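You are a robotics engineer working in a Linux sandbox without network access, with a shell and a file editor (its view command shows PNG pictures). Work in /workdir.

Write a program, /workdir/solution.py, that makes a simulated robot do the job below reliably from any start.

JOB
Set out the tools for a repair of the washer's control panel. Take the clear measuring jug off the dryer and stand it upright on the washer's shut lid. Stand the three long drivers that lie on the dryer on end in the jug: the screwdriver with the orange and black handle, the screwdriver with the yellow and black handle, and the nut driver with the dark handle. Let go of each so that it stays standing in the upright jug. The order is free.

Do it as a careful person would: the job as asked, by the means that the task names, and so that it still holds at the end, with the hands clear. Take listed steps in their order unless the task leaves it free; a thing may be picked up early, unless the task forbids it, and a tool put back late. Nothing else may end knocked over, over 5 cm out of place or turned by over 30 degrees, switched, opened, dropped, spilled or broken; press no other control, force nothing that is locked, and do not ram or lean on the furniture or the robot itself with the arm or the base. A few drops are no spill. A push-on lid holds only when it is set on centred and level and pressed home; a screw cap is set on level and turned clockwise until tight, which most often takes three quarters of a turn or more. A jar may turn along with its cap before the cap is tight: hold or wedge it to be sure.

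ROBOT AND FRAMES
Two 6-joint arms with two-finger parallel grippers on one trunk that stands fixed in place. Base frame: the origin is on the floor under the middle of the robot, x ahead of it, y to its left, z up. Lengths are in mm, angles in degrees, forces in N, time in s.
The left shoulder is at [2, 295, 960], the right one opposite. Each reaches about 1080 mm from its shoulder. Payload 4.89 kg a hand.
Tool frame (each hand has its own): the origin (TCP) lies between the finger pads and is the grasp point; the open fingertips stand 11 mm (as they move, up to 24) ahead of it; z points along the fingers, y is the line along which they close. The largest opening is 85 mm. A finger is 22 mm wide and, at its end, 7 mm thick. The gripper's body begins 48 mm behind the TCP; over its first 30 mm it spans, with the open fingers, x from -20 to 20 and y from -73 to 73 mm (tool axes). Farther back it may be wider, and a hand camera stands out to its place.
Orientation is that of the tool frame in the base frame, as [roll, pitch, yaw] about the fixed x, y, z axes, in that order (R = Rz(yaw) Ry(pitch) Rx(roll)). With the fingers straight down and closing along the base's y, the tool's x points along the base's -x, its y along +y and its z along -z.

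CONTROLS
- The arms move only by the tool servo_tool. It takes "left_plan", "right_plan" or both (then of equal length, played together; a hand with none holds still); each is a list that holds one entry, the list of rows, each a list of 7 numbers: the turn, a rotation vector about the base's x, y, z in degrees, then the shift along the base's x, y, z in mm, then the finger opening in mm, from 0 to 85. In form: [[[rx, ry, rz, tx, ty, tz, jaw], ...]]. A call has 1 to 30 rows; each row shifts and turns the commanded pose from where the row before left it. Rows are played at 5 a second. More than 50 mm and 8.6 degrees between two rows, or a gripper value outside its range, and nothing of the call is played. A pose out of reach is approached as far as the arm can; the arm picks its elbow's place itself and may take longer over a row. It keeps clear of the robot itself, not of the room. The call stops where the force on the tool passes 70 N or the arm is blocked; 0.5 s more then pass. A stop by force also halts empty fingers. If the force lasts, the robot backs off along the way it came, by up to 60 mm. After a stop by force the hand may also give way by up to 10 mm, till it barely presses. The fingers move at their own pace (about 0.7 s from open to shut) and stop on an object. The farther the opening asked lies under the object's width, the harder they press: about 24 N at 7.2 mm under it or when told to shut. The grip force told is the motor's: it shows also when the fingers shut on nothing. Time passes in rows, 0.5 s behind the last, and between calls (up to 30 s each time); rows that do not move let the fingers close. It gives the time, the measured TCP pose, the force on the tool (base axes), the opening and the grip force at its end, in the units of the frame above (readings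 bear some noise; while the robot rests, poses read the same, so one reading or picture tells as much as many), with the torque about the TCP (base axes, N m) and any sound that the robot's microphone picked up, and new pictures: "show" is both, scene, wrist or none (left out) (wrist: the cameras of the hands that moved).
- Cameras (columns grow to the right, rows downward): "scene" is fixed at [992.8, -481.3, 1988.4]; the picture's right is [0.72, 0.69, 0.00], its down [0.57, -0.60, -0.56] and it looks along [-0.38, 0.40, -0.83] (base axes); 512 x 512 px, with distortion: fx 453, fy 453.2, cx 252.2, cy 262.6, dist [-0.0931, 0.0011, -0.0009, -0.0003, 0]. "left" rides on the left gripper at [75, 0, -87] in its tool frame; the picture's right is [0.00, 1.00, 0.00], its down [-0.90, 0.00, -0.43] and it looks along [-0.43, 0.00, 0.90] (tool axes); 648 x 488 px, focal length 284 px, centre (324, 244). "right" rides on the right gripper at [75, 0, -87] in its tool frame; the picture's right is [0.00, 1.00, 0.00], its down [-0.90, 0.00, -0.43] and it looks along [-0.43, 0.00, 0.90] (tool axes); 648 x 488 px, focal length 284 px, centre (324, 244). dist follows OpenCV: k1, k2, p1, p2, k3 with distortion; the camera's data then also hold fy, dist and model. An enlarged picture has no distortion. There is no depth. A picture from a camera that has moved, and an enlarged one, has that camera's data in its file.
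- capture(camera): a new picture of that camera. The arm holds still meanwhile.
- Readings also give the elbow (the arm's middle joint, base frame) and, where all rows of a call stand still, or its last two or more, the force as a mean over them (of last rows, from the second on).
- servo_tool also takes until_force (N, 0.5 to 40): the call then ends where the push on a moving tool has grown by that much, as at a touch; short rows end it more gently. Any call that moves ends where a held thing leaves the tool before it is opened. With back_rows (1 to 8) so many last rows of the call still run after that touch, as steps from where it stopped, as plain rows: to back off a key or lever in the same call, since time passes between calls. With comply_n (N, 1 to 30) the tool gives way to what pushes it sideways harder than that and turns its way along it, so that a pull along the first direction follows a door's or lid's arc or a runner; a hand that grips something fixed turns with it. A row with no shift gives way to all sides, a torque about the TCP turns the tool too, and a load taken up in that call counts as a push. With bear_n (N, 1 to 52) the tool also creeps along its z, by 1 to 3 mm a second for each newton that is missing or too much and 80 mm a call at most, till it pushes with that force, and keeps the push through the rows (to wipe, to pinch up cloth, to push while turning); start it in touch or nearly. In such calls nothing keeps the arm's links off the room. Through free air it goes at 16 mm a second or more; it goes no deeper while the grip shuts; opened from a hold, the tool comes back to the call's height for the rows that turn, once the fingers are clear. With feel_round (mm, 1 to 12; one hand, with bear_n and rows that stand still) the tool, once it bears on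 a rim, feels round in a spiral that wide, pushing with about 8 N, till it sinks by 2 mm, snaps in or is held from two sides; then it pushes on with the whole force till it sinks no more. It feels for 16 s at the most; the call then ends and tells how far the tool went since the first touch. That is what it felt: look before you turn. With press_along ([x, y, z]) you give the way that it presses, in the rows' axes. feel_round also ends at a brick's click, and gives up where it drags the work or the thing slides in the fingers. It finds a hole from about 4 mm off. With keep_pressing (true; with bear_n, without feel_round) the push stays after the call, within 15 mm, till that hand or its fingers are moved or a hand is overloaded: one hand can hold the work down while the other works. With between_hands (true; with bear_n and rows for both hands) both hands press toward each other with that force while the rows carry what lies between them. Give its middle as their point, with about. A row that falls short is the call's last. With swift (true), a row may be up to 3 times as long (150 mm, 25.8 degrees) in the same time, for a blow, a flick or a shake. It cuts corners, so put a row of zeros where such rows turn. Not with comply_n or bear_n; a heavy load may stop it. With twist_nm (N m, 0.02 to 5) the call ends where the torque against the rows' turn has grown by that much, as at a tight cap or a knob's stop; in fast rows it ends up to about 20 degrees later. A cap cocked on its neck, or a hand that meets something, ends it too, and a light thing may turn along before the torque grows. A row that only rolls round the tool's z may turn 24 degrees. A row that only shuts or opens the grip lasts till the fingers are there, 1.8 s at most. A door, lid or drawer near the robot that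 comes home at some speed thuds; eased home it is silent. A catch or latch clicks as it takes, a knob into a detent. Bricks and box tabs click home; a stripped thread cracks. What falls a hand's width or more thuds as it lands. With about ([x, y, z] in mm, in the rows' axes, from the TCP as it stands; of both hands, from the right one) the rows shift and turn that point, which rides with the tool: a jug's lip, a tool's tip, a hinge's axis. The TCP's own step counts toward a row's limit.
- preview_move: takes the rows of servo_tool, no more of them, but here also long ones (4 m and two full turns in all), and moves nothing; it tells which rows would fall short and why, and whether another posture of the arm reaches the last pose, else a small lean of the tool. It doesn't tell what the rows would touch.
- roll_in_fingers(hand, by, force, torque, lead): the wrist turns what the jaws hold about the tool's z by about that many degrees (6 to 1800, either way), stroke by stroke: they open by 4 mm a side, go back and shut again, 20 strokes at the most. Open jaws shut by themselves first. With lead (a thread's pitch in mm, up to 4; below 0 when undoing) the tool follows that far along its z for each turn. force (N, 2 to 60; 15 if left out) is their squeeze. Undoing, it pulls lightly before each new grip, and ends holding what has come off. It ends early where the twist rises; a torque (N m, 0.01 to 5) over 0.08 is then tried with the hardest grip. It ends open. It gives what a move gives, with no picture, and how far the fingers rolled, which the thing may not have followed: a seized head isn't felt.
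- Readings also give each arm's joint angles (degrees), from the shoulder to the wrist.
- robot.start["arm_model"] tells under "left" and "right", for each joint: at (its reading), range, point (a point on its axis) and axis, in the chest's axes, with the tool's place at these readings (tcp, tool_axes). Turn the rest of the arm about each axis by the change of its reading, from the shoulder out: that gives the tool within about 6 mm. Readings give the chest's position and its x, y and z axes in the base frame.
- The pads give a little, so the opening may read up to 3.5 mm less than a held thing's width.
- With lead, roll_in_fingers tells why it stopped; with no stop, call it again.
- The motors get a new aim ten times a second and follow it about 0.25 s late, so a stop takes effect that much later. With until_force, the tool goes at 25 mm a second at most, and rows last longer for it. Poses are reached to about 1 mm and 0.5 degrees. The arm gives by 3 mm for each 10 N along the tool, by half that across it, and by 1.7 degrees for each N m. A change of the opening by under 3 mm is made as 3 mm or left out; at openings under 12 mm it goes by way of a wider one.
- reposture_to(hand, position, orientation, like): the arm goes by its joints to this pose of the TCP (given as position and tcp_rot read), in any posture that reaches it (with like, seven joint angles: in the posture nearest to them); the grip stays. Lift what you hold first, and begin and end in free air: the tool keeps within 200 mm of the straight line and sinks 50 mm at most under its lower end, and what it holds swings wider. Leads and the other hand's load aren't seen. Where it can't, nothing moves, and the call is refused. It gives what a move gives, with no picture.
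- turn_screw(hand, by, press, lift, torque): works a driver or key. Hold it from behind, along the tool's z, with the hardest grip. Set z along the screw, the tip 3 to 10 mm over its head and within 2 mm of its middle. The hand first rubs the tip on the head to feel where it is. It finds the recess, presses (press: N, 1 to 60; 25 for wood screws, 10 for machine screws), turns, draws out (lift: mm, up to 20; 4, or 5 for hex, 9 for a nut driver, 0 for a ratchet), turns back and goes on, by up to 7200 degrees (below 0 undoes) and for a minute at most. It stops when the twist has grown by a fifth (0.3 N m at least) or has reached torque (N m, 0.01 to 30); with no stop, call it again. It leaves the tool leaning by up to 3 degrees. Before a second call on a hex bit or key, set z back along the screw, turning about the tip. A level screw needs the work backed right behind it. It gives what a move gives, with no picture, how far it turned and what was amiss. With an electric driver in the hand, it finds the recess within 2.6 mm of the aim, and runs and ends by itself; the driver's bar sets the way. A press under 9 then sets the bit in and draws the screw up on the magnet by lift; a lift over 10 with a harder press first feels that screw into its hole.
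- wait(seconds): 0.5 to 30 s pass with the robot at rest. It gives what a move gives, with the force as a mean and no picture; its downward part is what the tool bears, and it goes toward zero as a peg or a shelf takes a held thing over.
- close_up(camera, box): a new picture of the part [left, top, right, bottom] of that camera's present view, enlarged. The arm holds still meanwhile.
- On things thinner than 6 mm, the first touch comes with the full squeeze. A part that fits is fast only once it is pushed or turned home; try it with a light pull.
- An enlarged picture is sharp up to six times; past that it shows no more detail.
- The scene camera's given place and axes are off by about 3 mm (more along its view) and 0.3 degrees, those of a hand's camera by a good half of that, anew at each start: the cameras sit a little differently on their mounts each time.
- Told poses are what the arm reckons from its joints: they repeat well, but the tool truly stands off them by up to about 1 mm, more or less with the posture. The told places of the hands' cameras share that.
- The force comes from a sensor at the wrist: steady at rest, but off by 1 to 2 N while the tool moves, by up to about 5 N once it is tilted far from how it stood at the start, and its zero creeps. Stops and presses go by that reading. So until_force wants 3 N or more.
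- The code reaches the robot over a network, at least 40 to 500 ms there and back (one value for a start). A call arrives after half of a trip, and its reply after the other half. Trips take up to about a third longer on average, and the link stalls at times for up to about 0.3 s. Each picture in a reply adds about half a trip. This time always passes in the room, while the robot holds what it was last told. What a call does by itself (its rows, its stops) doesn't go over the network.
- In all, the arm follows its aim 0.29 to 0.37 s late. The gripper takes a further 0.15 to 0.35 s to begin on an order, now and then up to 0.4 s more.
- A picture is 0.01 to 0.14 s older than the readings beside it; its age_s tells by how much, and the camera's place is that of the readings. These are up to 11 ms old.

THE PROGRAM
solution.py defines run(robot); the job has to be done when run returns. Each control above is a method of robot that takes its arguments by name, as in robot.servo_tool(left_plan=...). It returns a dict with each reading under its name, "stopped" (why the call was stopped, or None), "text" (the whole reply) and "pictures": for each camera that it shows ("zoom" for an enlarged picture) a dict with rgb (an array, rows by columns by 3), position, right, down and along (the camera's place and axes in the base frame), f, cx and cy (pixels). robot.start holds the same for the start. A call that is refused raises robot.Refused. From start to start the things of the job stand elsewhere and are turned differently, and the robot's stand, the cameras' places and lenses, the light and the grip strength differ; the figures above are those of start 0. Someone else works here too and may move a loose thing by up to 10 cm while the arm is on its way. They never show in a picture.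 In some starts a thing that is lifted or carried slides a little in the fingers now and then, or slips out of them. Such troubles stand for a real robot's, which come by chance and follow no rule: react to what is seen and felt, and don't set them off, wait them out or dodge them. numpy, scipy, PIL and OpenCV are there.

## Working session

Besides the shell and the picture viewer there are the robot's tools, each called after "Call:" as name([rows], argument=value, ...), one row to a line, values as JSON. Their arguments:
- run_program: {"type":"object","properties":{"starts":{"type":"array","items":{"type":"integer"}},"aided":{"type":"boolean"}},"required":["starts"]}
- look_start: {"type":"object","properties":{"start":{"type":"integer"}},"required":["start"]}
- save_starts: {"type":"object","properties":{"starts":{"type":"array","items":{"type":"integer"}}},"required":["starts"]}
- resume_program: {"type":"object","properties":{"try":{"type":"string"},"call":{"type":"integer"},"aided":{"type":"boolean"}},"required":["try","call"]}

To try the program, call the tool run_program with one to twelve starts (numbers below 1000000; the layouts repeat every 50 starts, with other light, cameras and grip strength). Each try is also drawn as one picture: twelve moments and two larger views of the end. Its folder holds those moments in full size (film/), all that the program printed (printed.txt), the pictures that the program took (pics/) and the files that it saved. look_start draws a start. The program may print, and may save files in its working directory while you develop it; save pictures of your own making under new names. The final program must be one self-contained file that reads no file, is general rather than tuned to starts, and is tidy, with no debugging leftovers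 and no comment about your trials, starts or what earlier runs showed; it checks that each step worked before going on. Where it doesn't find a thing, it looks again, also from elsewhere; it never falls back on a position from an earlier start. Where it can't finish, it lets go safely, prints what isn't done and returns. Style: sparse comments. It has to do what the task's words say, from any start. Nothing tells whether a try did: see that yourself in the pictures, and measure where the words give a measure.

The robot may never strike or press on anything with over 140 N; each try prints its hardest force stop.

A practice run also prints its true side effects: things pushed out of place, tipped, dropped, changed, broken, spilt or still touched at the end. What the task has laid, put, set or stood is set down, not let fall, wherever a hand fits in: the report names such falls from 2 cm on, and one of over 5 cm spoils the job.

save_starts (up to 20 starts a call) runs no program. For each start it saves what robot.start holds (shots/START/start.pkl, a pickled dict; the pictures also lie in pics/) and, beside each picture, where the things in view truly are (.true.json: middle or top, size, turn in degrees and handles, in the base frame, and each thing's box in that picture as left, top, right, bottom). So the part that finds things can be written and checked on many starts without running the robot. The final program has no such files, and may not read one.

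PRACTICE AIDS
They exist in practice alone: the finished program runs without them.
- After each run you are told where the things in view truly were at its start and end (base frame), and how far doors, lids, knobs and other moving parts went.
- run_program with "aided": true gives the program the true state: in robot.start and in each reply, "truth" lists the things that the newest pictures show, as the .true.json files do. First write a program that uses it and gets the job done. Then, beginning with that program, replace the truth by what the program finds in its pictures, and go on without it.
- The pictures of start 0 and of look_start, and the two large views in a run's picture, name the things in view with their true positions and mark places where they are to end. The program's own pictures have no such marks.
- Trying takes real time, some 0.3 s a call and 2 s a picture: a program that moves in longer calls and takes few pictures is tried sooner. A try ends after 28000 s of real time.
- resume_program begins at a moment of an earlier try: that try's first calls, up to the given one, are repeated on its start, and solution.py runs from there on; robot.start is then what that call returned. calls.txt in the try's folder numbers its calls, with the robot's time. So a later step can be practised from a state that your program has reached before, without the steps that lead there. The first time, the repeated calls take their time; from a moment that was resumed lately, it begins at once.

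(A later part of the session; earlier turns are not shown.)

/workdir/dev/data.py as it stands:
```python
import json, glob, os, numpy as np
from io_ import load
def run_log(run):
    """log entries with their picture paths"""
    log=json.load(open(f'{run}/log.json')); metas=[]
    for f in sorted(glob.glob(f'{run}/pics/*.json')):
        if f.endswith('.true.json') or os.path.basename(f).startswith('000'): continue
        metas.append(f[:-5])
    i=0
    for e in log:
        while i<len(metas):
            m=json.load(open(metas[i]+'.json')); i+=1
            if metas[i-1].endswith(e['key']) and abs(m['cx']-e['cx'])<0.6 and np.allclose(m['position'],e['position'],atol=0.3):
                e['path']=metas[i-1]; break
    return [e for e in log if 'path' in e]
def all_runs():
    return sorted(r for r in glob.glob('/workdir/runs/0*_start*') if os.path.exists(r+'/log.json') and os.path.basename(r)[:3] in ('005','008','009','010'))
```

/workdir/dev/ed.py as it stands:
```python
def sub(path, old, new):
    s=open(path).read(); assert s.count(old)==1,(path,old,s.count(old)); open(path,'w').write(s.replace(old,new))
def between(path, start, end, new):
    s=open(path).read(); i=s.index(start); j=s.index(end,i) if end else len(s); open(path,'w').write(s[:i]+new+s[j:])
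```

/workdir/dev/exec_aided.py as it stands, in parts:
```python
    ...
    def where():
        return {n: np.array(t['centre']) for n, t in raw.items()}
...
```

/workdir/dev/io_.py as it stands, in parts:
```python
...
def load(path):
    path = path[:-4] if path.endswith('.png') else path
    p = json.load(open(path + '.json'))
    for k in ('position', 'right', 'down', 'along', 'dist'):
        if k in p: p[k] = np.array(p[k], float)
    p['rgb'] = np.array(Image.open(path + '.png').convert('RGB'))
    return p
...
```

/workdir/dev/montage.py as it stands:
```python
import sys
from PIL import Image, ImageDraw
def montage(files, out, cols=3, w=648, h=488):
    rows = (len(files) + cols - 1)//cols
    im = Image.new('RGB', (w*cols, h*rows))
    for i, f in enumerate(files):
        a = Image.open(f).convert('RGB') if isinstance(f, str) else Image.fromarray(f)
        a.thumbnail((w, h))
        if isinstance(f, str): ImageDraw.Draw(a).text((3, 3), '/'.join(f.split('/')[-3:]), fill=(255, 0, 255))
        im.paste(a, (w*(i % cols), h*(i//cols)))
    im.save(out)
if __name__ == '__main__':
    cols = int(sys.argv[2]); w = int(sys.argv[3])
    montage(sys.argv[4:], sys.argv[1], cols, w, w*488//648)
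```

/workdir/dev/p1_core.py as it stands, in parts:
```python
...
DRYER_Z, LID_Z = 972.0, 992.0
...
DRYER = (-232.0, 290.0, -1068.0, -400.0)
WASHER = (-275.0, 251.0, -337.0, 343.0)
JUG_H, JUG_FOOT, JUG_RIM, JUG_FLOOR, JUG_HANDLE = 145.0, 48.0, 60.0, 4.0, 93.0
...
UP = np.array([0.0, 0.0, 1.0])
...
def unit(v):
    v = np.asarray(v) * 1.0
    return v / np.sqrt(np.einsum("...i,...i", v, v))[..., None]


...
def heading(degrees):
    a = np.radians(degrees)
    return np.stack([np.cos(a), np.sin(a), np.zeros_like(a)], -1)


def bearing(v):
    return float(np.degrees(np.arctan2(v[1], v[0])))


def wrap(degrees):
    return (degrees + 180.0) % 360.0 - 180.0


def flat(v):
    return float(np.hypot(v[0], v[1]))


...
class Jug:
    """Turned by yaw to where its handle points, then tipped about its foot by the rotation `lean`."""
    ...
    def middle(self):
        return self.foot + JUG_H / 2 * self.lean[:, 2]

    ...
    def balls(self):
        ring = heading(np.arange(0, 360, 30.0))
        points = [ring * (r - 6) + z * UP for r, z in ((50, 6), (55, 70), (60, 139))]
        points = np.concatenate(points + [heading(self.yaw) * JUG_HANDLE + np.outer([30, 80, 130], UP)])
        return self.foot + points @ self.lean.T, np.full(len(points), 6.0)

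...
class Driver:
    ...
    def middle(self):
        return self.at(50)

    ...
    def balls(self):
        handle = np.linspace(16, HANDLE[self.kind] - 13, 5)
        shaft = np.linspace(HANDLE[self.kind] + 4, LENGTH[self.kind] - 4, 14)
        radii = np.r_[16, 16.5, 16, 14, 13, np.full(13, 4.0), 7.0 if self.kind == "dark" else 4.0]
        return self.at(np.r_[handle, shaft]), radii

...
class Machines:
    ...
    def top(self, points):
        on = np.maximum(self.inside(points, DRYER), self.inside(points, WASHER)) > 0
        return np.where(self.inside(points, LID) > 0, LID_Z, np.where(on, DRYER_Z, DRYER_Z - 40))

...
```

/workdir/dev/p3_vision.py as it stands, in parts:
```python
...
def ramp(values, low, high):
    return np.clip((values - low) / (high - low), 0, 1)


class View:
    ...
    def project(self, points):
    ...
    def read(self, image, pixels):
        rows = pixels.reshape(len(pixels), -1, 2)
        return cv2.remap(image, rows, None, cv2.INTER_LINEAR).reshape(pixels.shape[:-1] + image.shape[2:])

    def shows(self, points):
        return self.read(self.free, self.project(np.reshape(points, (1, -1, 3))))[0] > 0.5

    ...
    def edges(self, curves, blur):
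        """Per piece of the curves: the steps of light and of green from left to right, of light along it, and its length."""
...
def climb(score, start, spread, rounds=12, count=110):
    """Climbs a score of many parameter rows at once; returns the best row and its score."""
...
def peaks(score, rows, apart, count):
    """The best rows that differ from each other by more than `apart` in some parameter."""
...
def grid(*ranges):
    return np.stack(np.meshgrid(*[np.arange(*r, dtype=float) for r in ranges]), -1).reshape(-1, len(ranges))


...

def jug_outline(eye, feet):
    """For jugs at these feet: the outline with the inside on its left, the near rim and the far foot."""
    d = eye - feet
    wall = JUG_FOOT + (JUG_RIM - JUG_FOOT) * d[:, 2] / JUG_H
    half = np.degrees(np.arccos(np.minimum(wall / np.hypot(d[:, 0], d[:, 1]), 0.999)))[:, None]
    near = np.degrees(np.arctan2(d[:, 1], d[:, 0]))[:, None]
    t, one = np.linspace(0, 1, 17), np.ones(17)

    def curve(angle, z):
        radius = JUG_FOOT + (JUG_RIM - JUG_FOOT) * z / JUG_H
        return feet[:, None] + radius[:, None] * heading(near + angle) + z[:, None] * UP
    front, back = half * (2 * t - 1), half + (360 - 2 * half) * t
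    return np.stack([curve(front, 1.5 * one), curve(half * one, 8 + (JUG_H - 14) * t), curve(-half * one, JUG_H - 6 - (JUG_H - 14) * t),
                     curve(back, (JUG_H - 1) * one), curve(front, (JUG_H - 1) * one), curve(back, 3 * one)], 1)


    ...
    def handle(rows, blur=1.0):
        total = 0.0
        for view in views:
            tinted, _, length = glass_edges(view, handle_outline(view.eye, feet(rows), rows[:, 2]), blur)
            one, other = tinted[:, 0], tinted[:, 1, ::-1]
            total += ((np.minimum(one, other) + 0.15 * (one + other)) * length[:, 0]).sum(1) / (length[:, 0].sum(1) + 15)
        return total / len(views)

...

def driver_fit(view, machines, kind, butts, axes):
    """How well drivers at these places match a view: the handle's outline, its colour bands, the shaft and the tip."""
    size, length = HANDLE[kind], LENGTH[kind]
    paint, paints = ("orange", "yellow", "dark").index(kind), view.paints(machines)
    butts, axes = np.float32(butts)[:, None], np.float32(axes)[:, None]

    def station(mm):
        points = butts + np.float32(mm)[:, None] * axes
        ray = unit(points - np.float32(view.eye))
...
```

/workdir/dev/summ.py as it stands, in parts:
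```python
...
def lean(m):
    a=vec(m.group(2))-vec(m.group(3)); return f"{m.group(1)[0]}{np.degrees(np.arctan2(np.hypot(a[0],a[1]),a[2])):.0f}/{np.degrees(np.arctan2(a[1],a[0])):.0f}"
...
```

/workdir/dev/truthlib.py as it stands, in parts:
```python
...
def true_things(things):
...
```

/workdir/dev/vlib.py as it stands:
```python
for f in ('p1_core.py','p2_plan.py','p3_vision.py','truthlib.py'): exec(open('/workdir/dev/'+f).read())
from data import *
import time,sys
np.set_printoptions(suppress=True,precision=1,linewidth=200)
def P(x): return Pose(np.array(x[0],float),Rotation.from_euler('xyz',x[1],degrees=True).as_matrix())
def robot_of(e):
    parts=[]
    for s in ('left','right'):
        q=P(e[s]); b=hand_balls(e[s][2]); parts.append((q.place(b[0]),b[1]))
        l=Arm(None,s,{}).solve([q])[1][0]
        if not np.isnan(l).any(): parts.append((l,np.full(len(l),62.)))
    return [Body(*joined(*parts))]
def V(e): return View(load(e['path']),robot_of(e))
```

```bash
cd /workdir/dev; python3 - <<'E'
from ed import *
between('p3_vision.py','def jug_outline','def driver_fit','''def jug_outline(eyes):
    """In the jug's own axes, for eyes at these places: its outline with the inside on the left, then the rest of rim and foot."""
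    wall = JUG_FOOT + (JUG_RIM - JUG_FOOT) * eyes[:, 2:] / JUG_H
    half = np.degrees(np.arccos(np.clip(wall / np.hypot(eyes[:, :1], eyes[:, 1:2]), -0.999, 0.999)))
    near = np.degrees(np.arctan2(eyes[:, 1:2], eyes[:, :1]))
    t, one = np.linspace(0, 1, 17), np.ones(17)
    front, back = half * (2 * t - 1), half + (360 - 2 * half) * t
    over_foot, over_rim = eyes[:, 2:] > 0, eyes[:, 2:] > JUG_H
    angles = [np.where(over_foot, front, back[:, ::-1]), half * one, -half * one, np.where(over_rim, back, front[:, ::-1]),
              np.where(over_rim, front, back), np.where(over_foot, back, front)]
    rise = (JUG_H - 14) * t
    z = np.array([1.5 * one, 8 + rise, JUG_H - 6 - rise, (JUG_H - 1) * one, (JUG_H - 1) * one, 3 * one])[..., None]
    return (JUG_FOOT + (JUG_RIM - JUG_FOOT) * z / JUG_H) * heading(near[:, None] + np.stack(angles, 1)) + z * UP


def handle_outline(eyes, yaws):
    """Likewise both edges of the jug's handle."""
    spine = np.r_[[[63, 133], [70, 133], [79, 133], [87, 131], [93, 125]], np.linspace([95, 117], [92, 29], 8)]
    out, side = heading(yaws)[:, None], heading(yaws + 90)[:, None]
    points = spine[:, :1] * out + spine[:, 1:] * UP
    normal = unit(np.cross(points - eyes[:, None], np.gradient(points, axis=1)))
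    offset = normal * (4.9 + 6.6 * np.abs((normal * side).sum(-1, keepdims=True)))
    return np.stack([points + offset, (points - offset)[:, ::-1]], 1)


def jug_fit(views, feet, leans, yaws=None, blur=1.0):
    """How well jugs, or with yaws their handles, match the views that show them; agreeing views add to it.

    The plastic is greenish, and darker or lighter than what lies behind it, as the light falls."""
    total, shown = 0.0, 0.0
    for view in views:
        eyes = np.einsum("ni,nij->nj", view.eye - feet, leans)
        curves = jug_outline(eyes) if yaws is None else handle_outline(eyes, yaws)
        curves = feet[:, None, None] + curves @ leans.transpose(0, 2, 1)[:, None]
        light, green, along, length = view.edges(curves, blur)
        faint = 0.5 * np.tanh(np.abs(light) / 0.07) - 0.4 * np.tanh(np.abs(along) / 0.07)
        tinted = faint - 0.7 * np.tanh(green / 0.008) + np.multiply.outer([0.3, -0.2], np.tanh(light / 0.07))
        if yaws is None:
            tinted[:, :, 4:] = faint[:, 4:]
            total += (tinted * length).sum((2, 3)).max(0) / (length[:, :4].sum((1, 2)) + 40)
        else:
            one, other = tinted[:, :, 0], tinted[:, :, 1, ::-1]
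            total += ((np.minimum(one, other) + 0.15 * (one + other)) * length[:, 0]).sum(2).max(0) / (length[:, 0].sum(1) + 15)
        shown += view.read(view.free, view.project(curves[:, :4, ::4])).mean((1, 2))
    return 1.5 * total / (np.maximum(shown, 1) + 0.5)


def find_handle(views, foot, lean):
    """The yaw of the jug's handle, and by how much it fits better than any other."""
    yaws = np.arange(-180, 180, 1.5)
    offsets = 1.5 * np.r_[heading(np.arange(0, 360, 60.0)), np.zeros((1, 3))]
    fits = np.max([jug_fit(views, np.tile(foot + o, (len(yaws), 1)), lean[None], yaws) for o in offsets], 0)
    yaw = yaws[fits.argmax()]
    return yaw, fits.max() - fits[np.abs(wrap(yaws - yaw)) > 30].max()


def find_jug(views, machines, near=None, reach=130.0):
    """The upright jug that fits the views best, on either machine or near a point; how well it fits, and how plain its handle is."""
    def feet(rows):
        points = np.c_[rows, 0 * rows[:, 0]]
        return points + np.outer(np.maximum(machines.top(points), DRYER_Z), UP)

    def score(rows, blur=1.0):
        return jug_fit(views, feet(rows), np.eye(3)[None], blur=blur)

    rows = machines.lid[:2] + grid((WASHER[0] + 20, DRYER[1] - 40, 7), (DRYER[2] + 20, WASHER[3] - 20, 7))
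    if near is not None:
        rows = near[:2] + grid((-reach, reach + 1, 4), (-reach, reach + 1, 4))
    seeds = peaks(lambda r: score(r, 2.2), rows, 14, 6)
    spot, fit = max((climb(score, s, (4, 4), 6, 45) for s in seeds), key=lambda o: o[1])
    foot = feet(spot[None])[0]
    yaw, plain = find_handle(views, foot, np.eye(3))
    return Jug(foot, yaw), fit, plain


''')
E
cat > t31.py <<'E'
from vlib import *
from itertools import groupby
runs=sorted(r for r in glob.glob('/workdir/runs/0*_start*') if os.path.exists(r+'/log.json') and int(os.path.basename(r)[:3])>=int(sys.argv[1]))
for run in runs:
    L=[e for e in run_log(run) if e.get('lid')]
    seqs=[list(g) for k,g in groupby(L,key=lambda e:e['tag']) if k in('search','carry_')]
    seqs=[seqs[0]]+[s for s in seqs[1:] if s[0]['tag']=='carry_' or (run.endswith('014_start117') and len(s)>3)]
    for seq in seqs:
        T=[true_things(e['truth']) for e in seq if e.get('truth')]; T=[t for t in T if 'jug' in t]
        if not T: continue
        J=T[-1]['jug']; M=Machines(np.array(seq[0]['lid'])); views=[]; o=[]
        for e in seq[:6]:
            views.append(V(e)); t=time.time(); F,fit,pl=find_jug(views,M); t=time.time()-t
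            o.append('%.0f/%.0f(%.2f %.2f)'%(flat(F.foot-J.foot),wrap(F.yaw-J.yaw),fit,pl))
        print(run[-12:],'T%d'%T[-1]['jug_tilt'],' '.join(o),'%.1fs'%t,flush=True)
E
python3 t31.py 10
```

```text
/010_start68 T0 4/2(0.87 0.45) 0.2s
/010_start69 T0 3/-4(0.97 0.16) 2/-3(1.03 0.26) 2/-2(1.15 0.18) 2/-2(1.17 0.26) 2/0(1.14 0.22) 0.9s
/010_start70 T0 2/0(0.97 0.50) 0.2s
/010_start71 T0 2/-0(1.05 0.48) 1/1(1.09 0.44) 0.4s
/010_start72 T0 2/74(0.62 0.01) 3/0(0.92 0.30) 0.4s
/010_start73 T0 7/1(1.02 0.33) 0.2s
/010_start74 T0 1/2(0.95 0.67) 5/-2(0.93 0.57) 0.4s
/010_start75 T0 1/0(0.60 0.28) 0.2s
/010_start76 T0 1/-96(0.67 0.12) 1/-1(1.02 0.06) 0.4s
/010_start77 T0 5/0(1.08 0.78) 0.2s
/010_start78 T0 3/3(0.75 0.01) 3/-2(1.03 0.16) 2/0(1.11 0.36) 0.5s
/010_start79 T0 3/-0(1.05 0.76) 0.2s
/011_start68 T0 4/2(0.86 0.44) 0.2s
/011_start69 T0 4/-3(0.97 0.11) 0.2s
/011_start71 T0 1/-2(1.05 0.48) 2/-0(1.09 0.43) 0.4s
/011_start72 T0 2/74(0.62 0.01) 3/0(0.91 0.31) 0.4s
/011_start76 T0 3/-88(0.64 0.13) 3/-1(0.93 0.28) 0.4s
/011_start77 T0 4/2(1.06 0.84) 0.2s
/012_start50 T0 3/6(0.96 0.25) 0.2s
/012_start51 T0 1/0(1.00 0.77) 0.2s
/012_start52 T0 6/0(0.77 0.74) 0.2s
/012_start53 T0 3/0(0.90 0.44) 0.2s
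/012_start54 T0 4/1(0.94 0.85) 0.2s
/012_start55 T0 3/0(0.98 0.26) 0.2s
/012_start57 T0 1/0(1.00 0.59) 0.2s
/012_start58 T0 5/-167(0.52 0.05) 5/1(0.90 0.05) 4/-0(0.95 0.51) 0.5s
/012_start59 T0 4/1(0.53 0.14) 3/1(0.90 0.06) 3/1(0.98 0.08) 4/1(1.10 0.09) 3/1(1.11 0.08) 1.0s
/012_start60 T0 6/4(0.53 0.47) 9/2(0.73 0.28) 5/-0(0.77 0.40) 0.6s
/012_start64 T0 5/-0(0.96 0.12) 3/-0(1.03 0.07) 3/-0(1.22 0.22) 3/-0(1.25 0.19) 3/-0(1.22 0.26) 3/-0(1.23 0.23) 1.1s
/012_start67 T0 3/2(0.81 0.57) 0.2s
013_start100 T0 1/3(0.95 0.42) 0.2s
013_start101 T0 7/0(0.98 0.57) 0.2s
013_start102 T0 2/0(0.75 0.79) 0.2s
013_start103 T0 7/2(0.85 0.53) 0.2s
013_start104 T0 2/-2(0.88 0.80) 0.2s
013_start105 T0 4/-2(0.93 0.43) 0.2s
013_start106 T0 9/0(0.72 0.29) 1/-1(0.95 0.49) 0.4s
013_start107 T0 3/0(0.95 0.53) 0.2s
013_start108 T0 4/61(0.52 0.07) 3/-14(0.91 0.01) 3/1(0.97 0.43) 0.6s
013_start109 T0 6/12(0.54 0.10) 6/168(0.87 0.05) 8/-150(0.95 0.17) 7/-150(1.06 0.13) 8/-150(1.07 0.02) 0.9s
013_start110 T0 4/2(0.59 0.51) 0.2s
/013_start67 T0 3/2(0.81 0.56) 0.2s
014_start111 T0 3/-0(0.95 0.43) 0.2s
014_start111 T0 7/0(0.91 0.76) 4/0(1.05 1.06) 4/-2(1.09 1.08) 4/0(1.14 0.99) 4/0(1.14 0.99) 4/-2(1.09 1.10) 1.0s
014_start112 T0 5/0(1.04 0.45) 0.2s
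014_start112 T86 556/5(0.49 0.03) 556/5(0.49 0.03) 545/11(0.48 0.04) 547/11(0.52 0.01) 547/56(0.51 0.01) 547/56(0.51 0.01) 1.1s
014_start113 T0 4/-2(1.00 0.63) 0.2s
014_start113 T86 588/115(0.46 0.10) 588/115(0.46 0.10) 588/115(0.46 0.10) 512/106(0.46 0.03) 512/106(0.46 0.03) 1.0s
014_start114 T0 3/-4(0.97 0.11) 1/-2(1.02 0.11) 1/-2(1.20 0.22) 1/-2(1.18 0.30) 1/-2(1.20 0.34) 0.9s
014_start114 T1 5/-12(0.81 0.04) 4/-2(0.90 0.31) 4/-4(0.96 0.44) 3/-2(0.96 0.51) 1/-0(0.97 0.66) 0.9s
014_start115 T0 5/21(0.51 0.17) 3/0(0.91 0.29) 0.4s
014_start115 T0 2/1(0.94 0.63) 2/1(1.07 0.82) 1/1(1.09 0.65) 1/1(1.13 0.47) 1/1(1.13 0.47) 1/-0(1.14 0.68) 1.0s
014_start116 T0 4/2(0.92 0.27) 0.2s
014_start116 T1 3/1(0.71 0.27) 2/1(0.86 0.48) 2/-0(0.91 0.52) 1/-0(0.95 0.67) 1/-0(0.94 0.69) 1/1(0.95 0.65) 1.0s
014_start117 T0 5/-2(0.55 0.47) 5/-2(0.55 0.47) 5/-4(0.77 0.28) 6/-4(0.77 0.39) 6/-2(0.80 0.23) 6/-2(0.80 0.23) 1.1s
014_start117 T0 391/-162(0.47 0.01) 391/-162(0.47 0.01) 6/-82(0.71 0.01) 6/-5(0.73 0.15) 6/-4(0.77 0.19) 6/-4(0.77 0.19) 1.1s
014_start117 T2 1/-86(0.62 0.02) 1/0(0.81 0.28) 1/-1(0.78 0.31) 1/-1(0.72 0.33) 1/0(0.72 0.34) 1/0(0.73 0.36) 1.0s
014_start118 T0 4/0(0.83 0.47) 0.2s
014_start118 T1 6/154(0.68 0.12) 4/-1(0.86 0.42) 4/-1(0.95 0.36) 4/-1(0.98 0.70) 4/-1(0.99 0.79) 4/-1(1.02 0.76) 1.1s
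014_start119 T0 1/-3(0.89 0.25) 0.2s
014_start119 T2 3/-4(0.66 0.24) 1/-1(0.73 0.36) 1/-1(0.77 0.49) 1/-1(0.76 0.54) 1/-2(0.77 0.53) 0.9s
014_start120 T0 2/-2(0.97 0.59) 0.2s
014_start120 T2 2/-4(0.73 0.10) 1/-0(0.83 0.36) 1/1(0.80 0.33) 1/1(0.85 0.42) 1/1(0.85 0.39) 1/1(0.89 0.51) 1.0s
```

```bash
cd /workdir/dev; cat > t29.py <<'E'
from vlib import *
from montage import montage
ims=[]
for run,ns in (('013_start109',(2,3,4,5,6,7)),('012_start59',(2,4,5))):
    L=run_log('../runs/'+run)
    for n in ns:
        e=L[n]; v=V(e); J=true_things(e['truth'])['jug']
        c=v.project(J.middle[None])[0].astype(int); im=np.pad(v.rgb.astype(np.uint8),((120,120),(120,120),(0,0)))
        ims.append(cv2.resize(im[c[1]+30:c[1]+210,c[0]+0:c[0]+240],None,fx=2,fy=2,interpolation=cv2.INTER_CUBIC))
        F=find_jug([v],Machines(np.array(e['lid'])),J.foot,10)[0]
        ys=np.array([J.yaw-6,J.yaw-3,J.yaw,J.yaw+3,J.yaw+6,J.yaw-150]); print(run,n,F.foot-J.foot,np.round(100*jug_fit([v],np.tile(F.foot,(6,1)),np.eye(3)[None],ys)))
montage(ims,'/tmp/m.png',3,480,360)
E
python3 t29.py
```

```text
013_start109 2 [ 5.  -4.1  0. ] [ 12.  11.   5. -12.   1.   7.]
013_start109 3 [3.7 2.7 0. ] [-18.  -3.  29.  -2. -10.  30.]
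013_start109 4 [ 9.4 -0.7  0. ] [-13. -19.   1.   3.  14.  38.]
013_start109 5 [ 6.3 -3.5  0. ] [ 25.  22.  26.   1. -15.  21.]
013_start109 6 [10.7 -0.8  0. ] [11. 19. 41. 35. 14.  0.]
013_start109 7 [ 6. -2.  0.] [-21.  -6.  64.   9. -12.  -3.]
012_start59 2 [ 3.1 -1.1  0. ] [ 4. 11. 34. 16. 17.  5.]
012_start59 4 [ 4.6 -0.8  0. ] [-9. 11. 29. 23.  1. 21.]
012_start59 5 [ 6.2 -1.2  0. ] [ 10.  18.  19.  10. -15.  27.]
```

View /tmp/m.png

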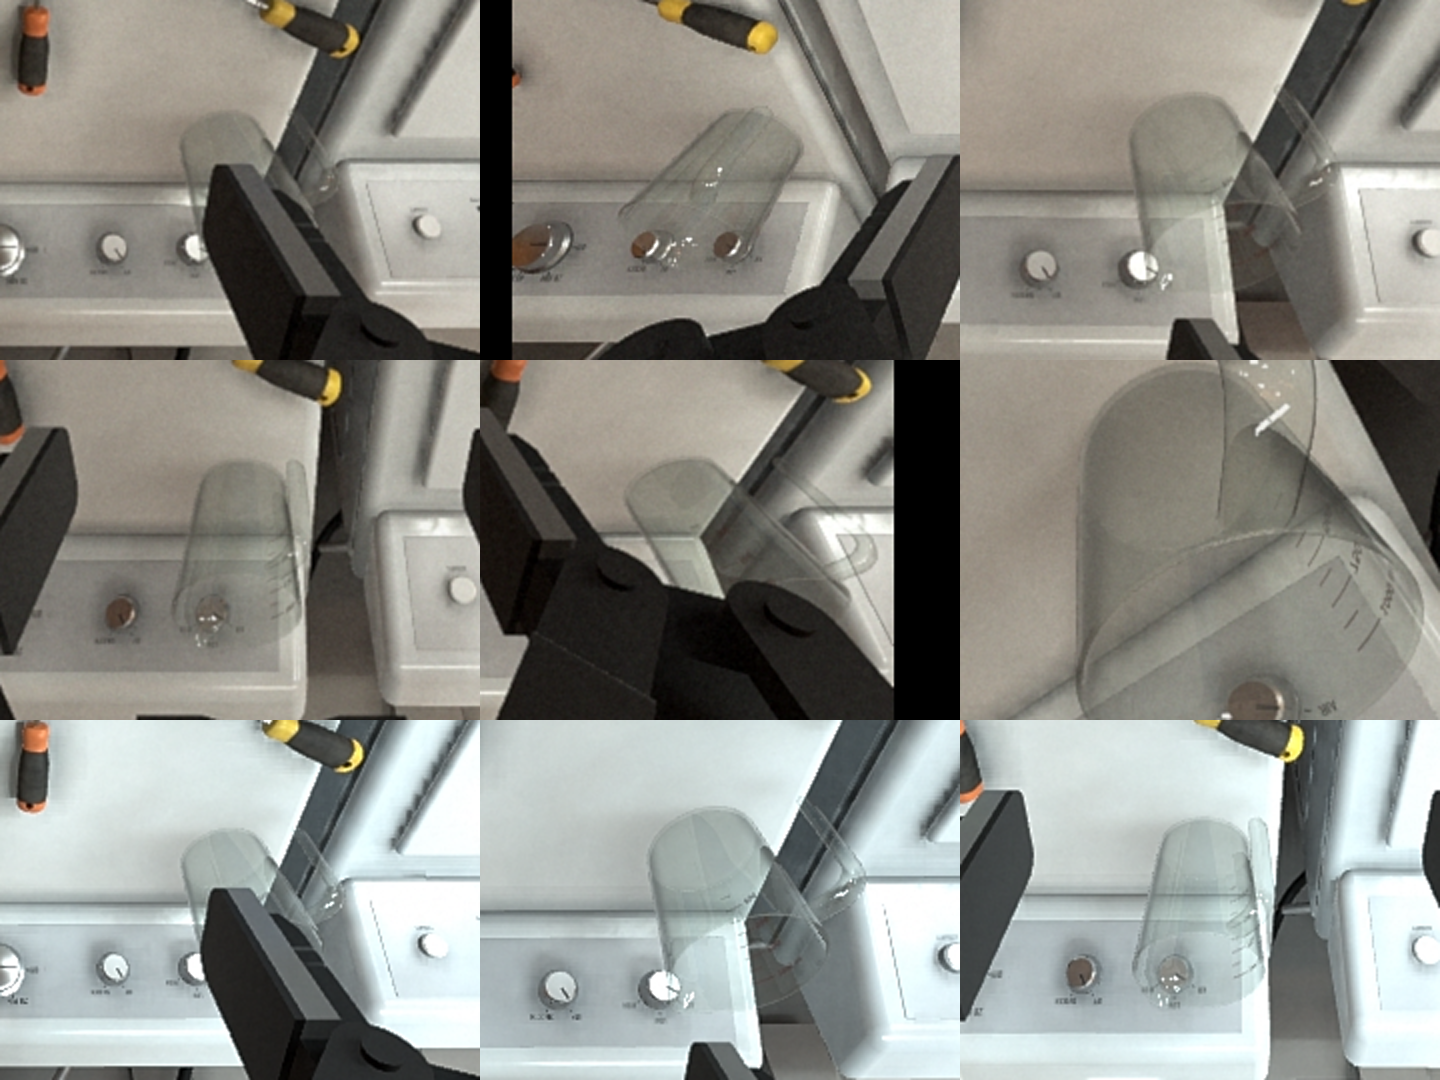

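```bash
cd /workdir/dev; cat > t32.py <<'E'
from vlib import *
from itertools import groupby
import pickle
runs=sorted(r for r in glob.glob('/workdir/runs/0*_start*') if os.path.exists(r+'/log.json') and int(os.path.basename(r)[:3])>=int(sys.argv[1]))
yaws=np.arange(-180,180,1.5); D=[]
for run in runs:
    L=[e for e in run_log(run) if e.get('lid')]
    seq=[]
    for e in L:
        if e['tag'] not in('search','sight'): break
        seq.append(e)
        if e['tag']=='sight': break
    T=[true_things(e['truth']) for e in seq if e.get('truth')]; T=[t for t in T if 'jug' in t]
    if not T or flat(T[0]['jug'].foot-T[-1]['jug'].foot)>3: continue
    J=T[-1]['jug']; M=Machines(np.array(seq[0]['lid'])); views=[V(e) for e in seq]
    for n in range(1,len(views)+1):
        F,fit,pl=find_jug(views[:n],M,J.foot,16)
        offs=np.r_[np.zeros((1,3)),1.5*heading(np.arange(0,360,60.)),3*heading(np.arange(30,390,60.))]
        A=np.array([[jug_fit([v],np.tile(F.foot+o,(len(yaws),1)),np.eye(3)[None],yaws) for o in offs] for v in views[:n]])
        sh=np.array([v.shows(F.balls()[0]).mean() for v in views[:n]])
        D.append((run[-12:],n,seq[n-1]['tag'],J.yaw,A,sh,pl,wrap(F.yaw-J.yaw)))
pickle.dump(D,open('/tmp/t32.pkl','wb'))
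E
python3 t32.py 9; cat > t33.py <<'E'
import pickle,numpy as np
D=pickle.load(open('/tmp/t32.pkl','rb')); yaws=np.arange(-180,180,1.5); wrap=lambda d:(d+180)%360-180
def ev(name,f):
    R=[]
    for run,n,tag,y,A,sh,pl,err in D:
        s=f(A,sh); near=np.abs(wrap(yaws-y))<20; b=yaws[s.argmax()]
        R.append((near[s.argmax()],s.max()-s[np.abs(wrap(yaws-b))>30].max(),tag=='sight',run,n))
    ok=np.array([r[0] for r in R]); m=np.array([r[1] for r in R]); sg=np.array([r[2] for r in R]); th=m[~ok].max()
    print(name,'wrong',(~ok).sum(),'of',len(ok),'worst %.2f'%th,'sure %.2f'%((m>th*1.15)&ok)[~sg].mean(),'with sight: wrong',(~ok&sg).sum(),'sure %.2f'%((m>th*1.15)&ok)[sg].mean(), [(r[3][-3:],r[4]) for r in R if not r[0]])
N=lambda sh:1.5/(max(sh.sum(),1)+.5)
ev('shared7',lambda A,sh:A[:,:7].sum(0).max(0)*N(sh))
ev('shared13',lambda A,sh:A.sum(0).max(0)*N(sh))
ev('per7',lambda A,sh:A[:,:7].max(1).sum(0)*N(sh))
ev('per13',lambda A,sh:A.max(1).sum(0)*N(sh))
ev('per7sq',lambda A,sh:np.sqrt((np.maximum(A[:,:7].max(1),0)**2).sum(0)))
ev('per13sq',lambda A,sh:np.sqrt((np.maximum(A.max(1),0)**2).sum(0)))
ev('per7sum',lambda A,sh:A[:,:7].max(1).sum(0)/np.sqrt(max(sh.sum(),1)))
ev('per13sum',lambda A,sh:A.max(1).sum(0)/np.sqrt(max(sh.sum(),1)))
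E
python3 t33.py
```

```text
shared7 wrong 16 of 153 worst 0.17 sure 0.65 with sight: wrong 1 sure 0.95 [('t72', 1), ('t76', 1), ('t76', 2), ('t76', 3), ('t78', 1), ('t72', 1), ('t76', 1), ('t58', 1), ('t58', 2), ('108', 1), ('108', 2), ('109', 2), ('109', 3), ('109', 4), ('114', 2), ('115', 1)]
shared13 wrong 15 of 153 worst 0.17 sure 0.65 with sight: wrong 1 sure 0.95 [('t72', 1), ('t76', 1), ('t76', 2), ('t76', 3), ('t78', 1), ('t72', 1), ('t76', 1), ('t58', 1), ('108', 1), ('108', 2), ('109', 2), ('109', 3), ('109', 4), ('114', 2), ('115', 1)]
per7 wrong 16 of 153 worst 0.17 sure 0.65 with sight: wrong 1 sure 0.96 [('t72', 1), ('t76', 1), ('t76', 2), ('t76', 3), ('t78', 1), ('t72', 1), ('t76', 1), ('t58', 1), ('t58', 2), ('108', 1), ('108', 2), ('109', 2), ('109', 3), ('109', 4), ('114', 2), ('115', 1)]
per13 wrong 15 of 153 worst 0.17 sure 0.64 with sight: wrong 0 sure 0.95 [('t72', 1), ('t76', 1), ('t76', 2), ('t78', 1), ('t72', 1), ('t76', 1), ('t58', 1), ('t58', 2), ('108', 1), ('108', 2), ('109', 2), ('109', 3), ('109', 4), ('114', 2), ('115', 1)]
per7sq wrong 13 of 153 worst 0.17 sure 0.67 with sight: wrong 0 sure 0.98 [('t72', 1), ('t76', 1), ('t78', 1), ('t72', 1), ('t76', 1), ('t58', 1), ('t58', 2), ('108', 1), ('108', 2), ('109', 2), ('109', 3), ('109', 4), ('115', 1)]
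per13sq wrong 13 of 153 worst 0.17 sure 0.68 with sight: wrong 0 sure 0.96 [('t72', 1), ('t76', 1), ('t78', 1), ('t72', 1), ('t76', 1), ('t58', 1), ('t58', 2), ('108', 1), ('108', 2), ('109', 2), ('109', 3), ('109', 4), ('115', 1)]
per7sum wrong 16 of 153 worst 0.17 sure 0.71 with sight: wrong 1 sure 0.96 [('t72', 1), ('t76', 1), ('t76', 2), ('t76', 3), ('t78', 1), ('t72', 1), ('t76', 1), ('t58', 1), ('t58', 2), ('108', 1), ('108', 2), ('109', 2), ('109', 3), ('109', 4), ('114', 2), ('115', 1)]
per13sum wrong 15 of 153 worst 0.17 sure 0.71 with sight: wrong 0 sure 0.96 [('t72', 1), ('t76', 1), ('t76', 2), ('t78', 1), ('t72', 1), ('t76', 1), ('t58', 1), ('t58', 2), ('108', 1), ('108', 2), ('109', 2), ('109', 3), ('109', 4), ('114', 2), ('115', 1)]
```

```bash
cd /workdir/dev; python3 - <<'E'
from ed import *
between('p3_vision.py','def find_handle','def find_jug','''def find_handle(views, foot, lean):
    """The yaw of the jug's handle, and by how much it fits better than any other."""
    yaws = np.arange(-180, 180, 1.5)
    feet = foot + 1.5 * np.r_[heading(np.arange(0, 360, 60.0)), np.zeros((1, 3))]
    fits = [jug_fit([v], np.repeat(feet, len(yaws), 0), lean[None], np.tile(yaws, len(feet))) for v in views]
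    fits = np.linalg.norm(np.reshape(fits, (len(views), len(feet), -1)).max(1).clip(0), axis=0)
    yaw = yaws[fits.argmax()]
    return yaw, fits.max() - fits[np.abs(wrap(yaws - yaw)) > 30].max()


''')
sub('p3_vision.py','''def driver_fit''','''def find_fallen(views, machines, near=None):
    """Like find_jug, for a jug that may lean or lie any way."""
    def placed(rows):
        leans = Rotation.from_rotvec(np.cross(UP, np.c_[np.radians(rows[:, 3:]), 0 * rows[:, 0]])).as_matrix()
        return rows[:, :3] - JUG_H / 2 * leans[:, :, 2], leans

    tilts = grid((-90, 91, 15), (-90, 91, 15))
    tilts = tilts[np.hypot(*tilts.T) < 97]
    spots = machines.spots(14) if near is None else near + grid((-42, 43, 14), (-42, 43, 14), (0, 1))
    rows = np.c_[np.repeat(spots, len(tilts), 0), np.tile(tilts, (len(spots), 1))]
    rows[:, 2] = np.maximum(machines.top(rows), DRYER_Z) + np.interp(np.hypot(*rows[:, 3:].T), (0, 30, 85), (72, 78, 52))
    seeds = peaks(lambda r: jug_fit(views, *placed(r), blur=3.0), rows, (20, 20, 99, 20, 20), 16)
    seeds = [climb(lambda r: jug_fit(views, *placed(r), blur=2.2), s, (7, 7, 9, 7, 7), 8, 63)[0] for s in seeds]
    best, fit = max((climb(lambda r: jug_fit(views, *placed(r)), s, (3, 3, 3, 3, 3), 8, 63) for s in seeds), key=lambda o: o[1])
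    foot, lean = [a[0] for a in placed(best[None])]
    yaw, plain = find_handle(views, foot, lean)
    return Jug(foot, yaw, lean), fit, plain


def driver_fit''')
E
cat > t34.py <<'E'
from vlib import *
from montage import montage
ims=[]
for run in sys.argv[1:]:
    L=run_log('../runs/'+run); seq=[e for e in L if e['tag']=='carry_']
    if not seq:
        k=[i for i,e in enumerate(L) if any(t['name']=='measuring jug' and t['tilt']>20 for t in e['truth'] or [])][0]; seq=L[k:k+6]
    tj=[t for e in seq for t in e['truth'] if t['name']=='measuring jug'][-1]
    views=[V(e) for e in seq]; M=Machines(np.array(seq[0]['lid']))
    t=time.time(); F,fit,pl=find_fallen(views,M); t=time.time()-t
    print(run,'true',tj['centre'],tj['tilt'],'found',F.middle+14*F.lean@heading(F.yaw),np.degrees(np.arccos(F.lean[2,2])),bearing(F.lean[:,2]),F.yaw,'%.2f %.2f %.0fs'%(fit,pl,t),flush=True)
    for v in sorted(views,key=lambda v:-v.shows(F.balls()[0]).mean())[:3]:
        c=v.project(F.middle[None])[0].astype(int); im=np.pad(v.rgb.astype(np.uint8),((120,120),(120,120),(0,0)))
        im=cv2.resize(im[c[1]+30:c[1]+210,c[0]+0:c[0]+240],None,fx=2,fy=2,interpolation=cv2.INTER_CUBIC)
        eyes=((v.eye-F.foot)@F.lean)[None]
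        for cur in (jug_outline(eyes)[0],handle_outline(eyes,np.array([F.yaw]))[0]):
            for p in v.project(F.foot+cur@F.lean.T).reshape(-1,2)[::2]:
                cv2.circle(im,tuple(int(x) for x in (p+0.5-[c[0]-120,c[1]-90])*2),1,(255,0,0),-1)
        ims.append(im)
montage(ims,'/tmp/m.png',3,480,360)
E
python3 t34.py 014_start112 014_start113 012_start58
```

```text
014_start112 true [655.0, -61.0, 1022.0] 86 found [ 655.4  -60.3 1021.1] 86.60944497576558 -90.17293571348173 -160.5 1.11 0.53 32s
014_start113 true [783.0, 91.0, 1024.0] 86 found [ 786.1   88.2 1022.3] 86.61103690066336 -91.03880380119035 -169.5 1.00 0.27 26s
012_start58 true [720.0, 56.0, 1034.0] 59 found [ 788.2 -572.3 1006.4] 64.24011296020123 2.6935696065631975 -15.0 0.67 0.07 31s
```

View /tmp/m.png

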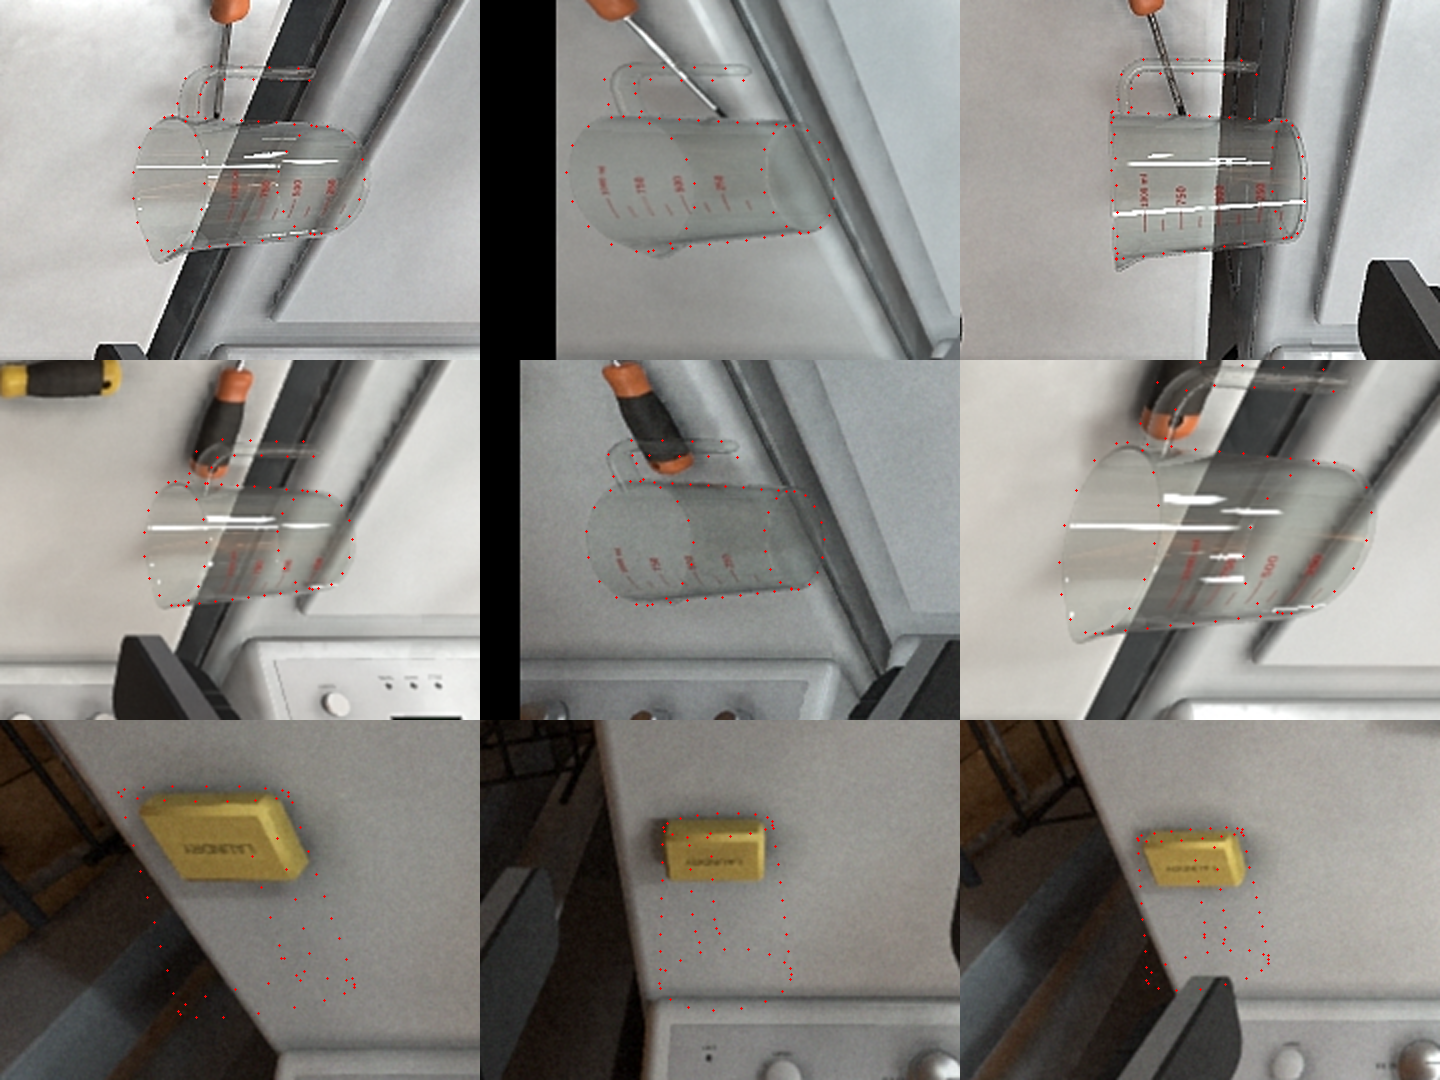

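```bash
cd /workdir/dev; python3 - <<'E'
from ed import *
sub('p3_vision.py','''        tinted = faint - 0.7 * np.tanh(green / 0.008) + np''','''        tinted = faint - 0.7 * np.tanh(green / 0.008) * ramp(np.abs(green), 0.07, 0.035) + np''')
E
cat > t35.py <<'E'
from vlib import *
run='012_start58'
L=run_log('../runs/'+run)
k=[i for i,e in enumerate(L) if any(t['name']=='measuring jug' and t['tilt']>20 for t in e['truth'] or [])][0]; seq=L[k:k+6]
print([ (e['tag'],e['cam'],np.round(e['position'])) for e in seq])
views=[V(e) for e in seq]; M=Machines(np.array(seq[0]['lid']))
F,fit,pl=find_fallen(views,M,np.array([720,56,1034.])); print(F.middle,np.degrees(np.arccos(F.lean[2,2])),bearing(F.lean[:,2]),F.yaw,fit,pl)
for b in (1,2.2,3.): print(b,jug_fit(views,F.foot[None],F.lean[None],blur=b),[round(float(jug_fit([v],F.foot[None],F.lean[None],blur=b)[0]),2) for v in views])
E
python3 t35.py; python3 t34.py 012_start58 014_start113 014_start117
```

```text
[('search', 'right', array([ 411., -327., 1468.])), ('search', 'left', array([ 412.,  428., 1468.])), ('search', 'right', array([ 555., -271., 1400.])), ('search', 'right', array([ 412.,  -43., 1408.])), ('search', 'right', array([ 413., -542., 1388.])), ('sight', 'right', array([ 397., -241., 1248.]))]
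[ 704.7   62.1 1031.3] 57.98191638808151 90.63081622286975 -12.0 1.0187837852358195 0.8037323617044756
1 [1.] [0.77, 0.78, 0.49, 0.86, 0.12, 0.0]
2.2 [1.1] [0.85, 0.89, 0.43, 0.93, 0.13, 0.0]
3.0 [1.1] [0.86, 0.89, 0.44, 0.9, 0.15, 0.0]
012_start58 true [720.0, 56.0, 1034.0] 59 found [ 718.4   60.6 1034.2] 58.05375879331389 90.67816568031978 -12.0 1.02 0.78 31s
014_start113 true [783.0, 91.0, 1024.0] 86 found [ 786.2   88.3 1022.4] 86.69133192796683 -90.9846390139027 -169.5 0.99 0.23 26s
014_start117 true [663.0, 50.0, 1046.0] 2 found [ 806.3 -647.8 1011.1] 81.92557498262966 89.46758686660289 61.5 0.63 0.24 31s
```

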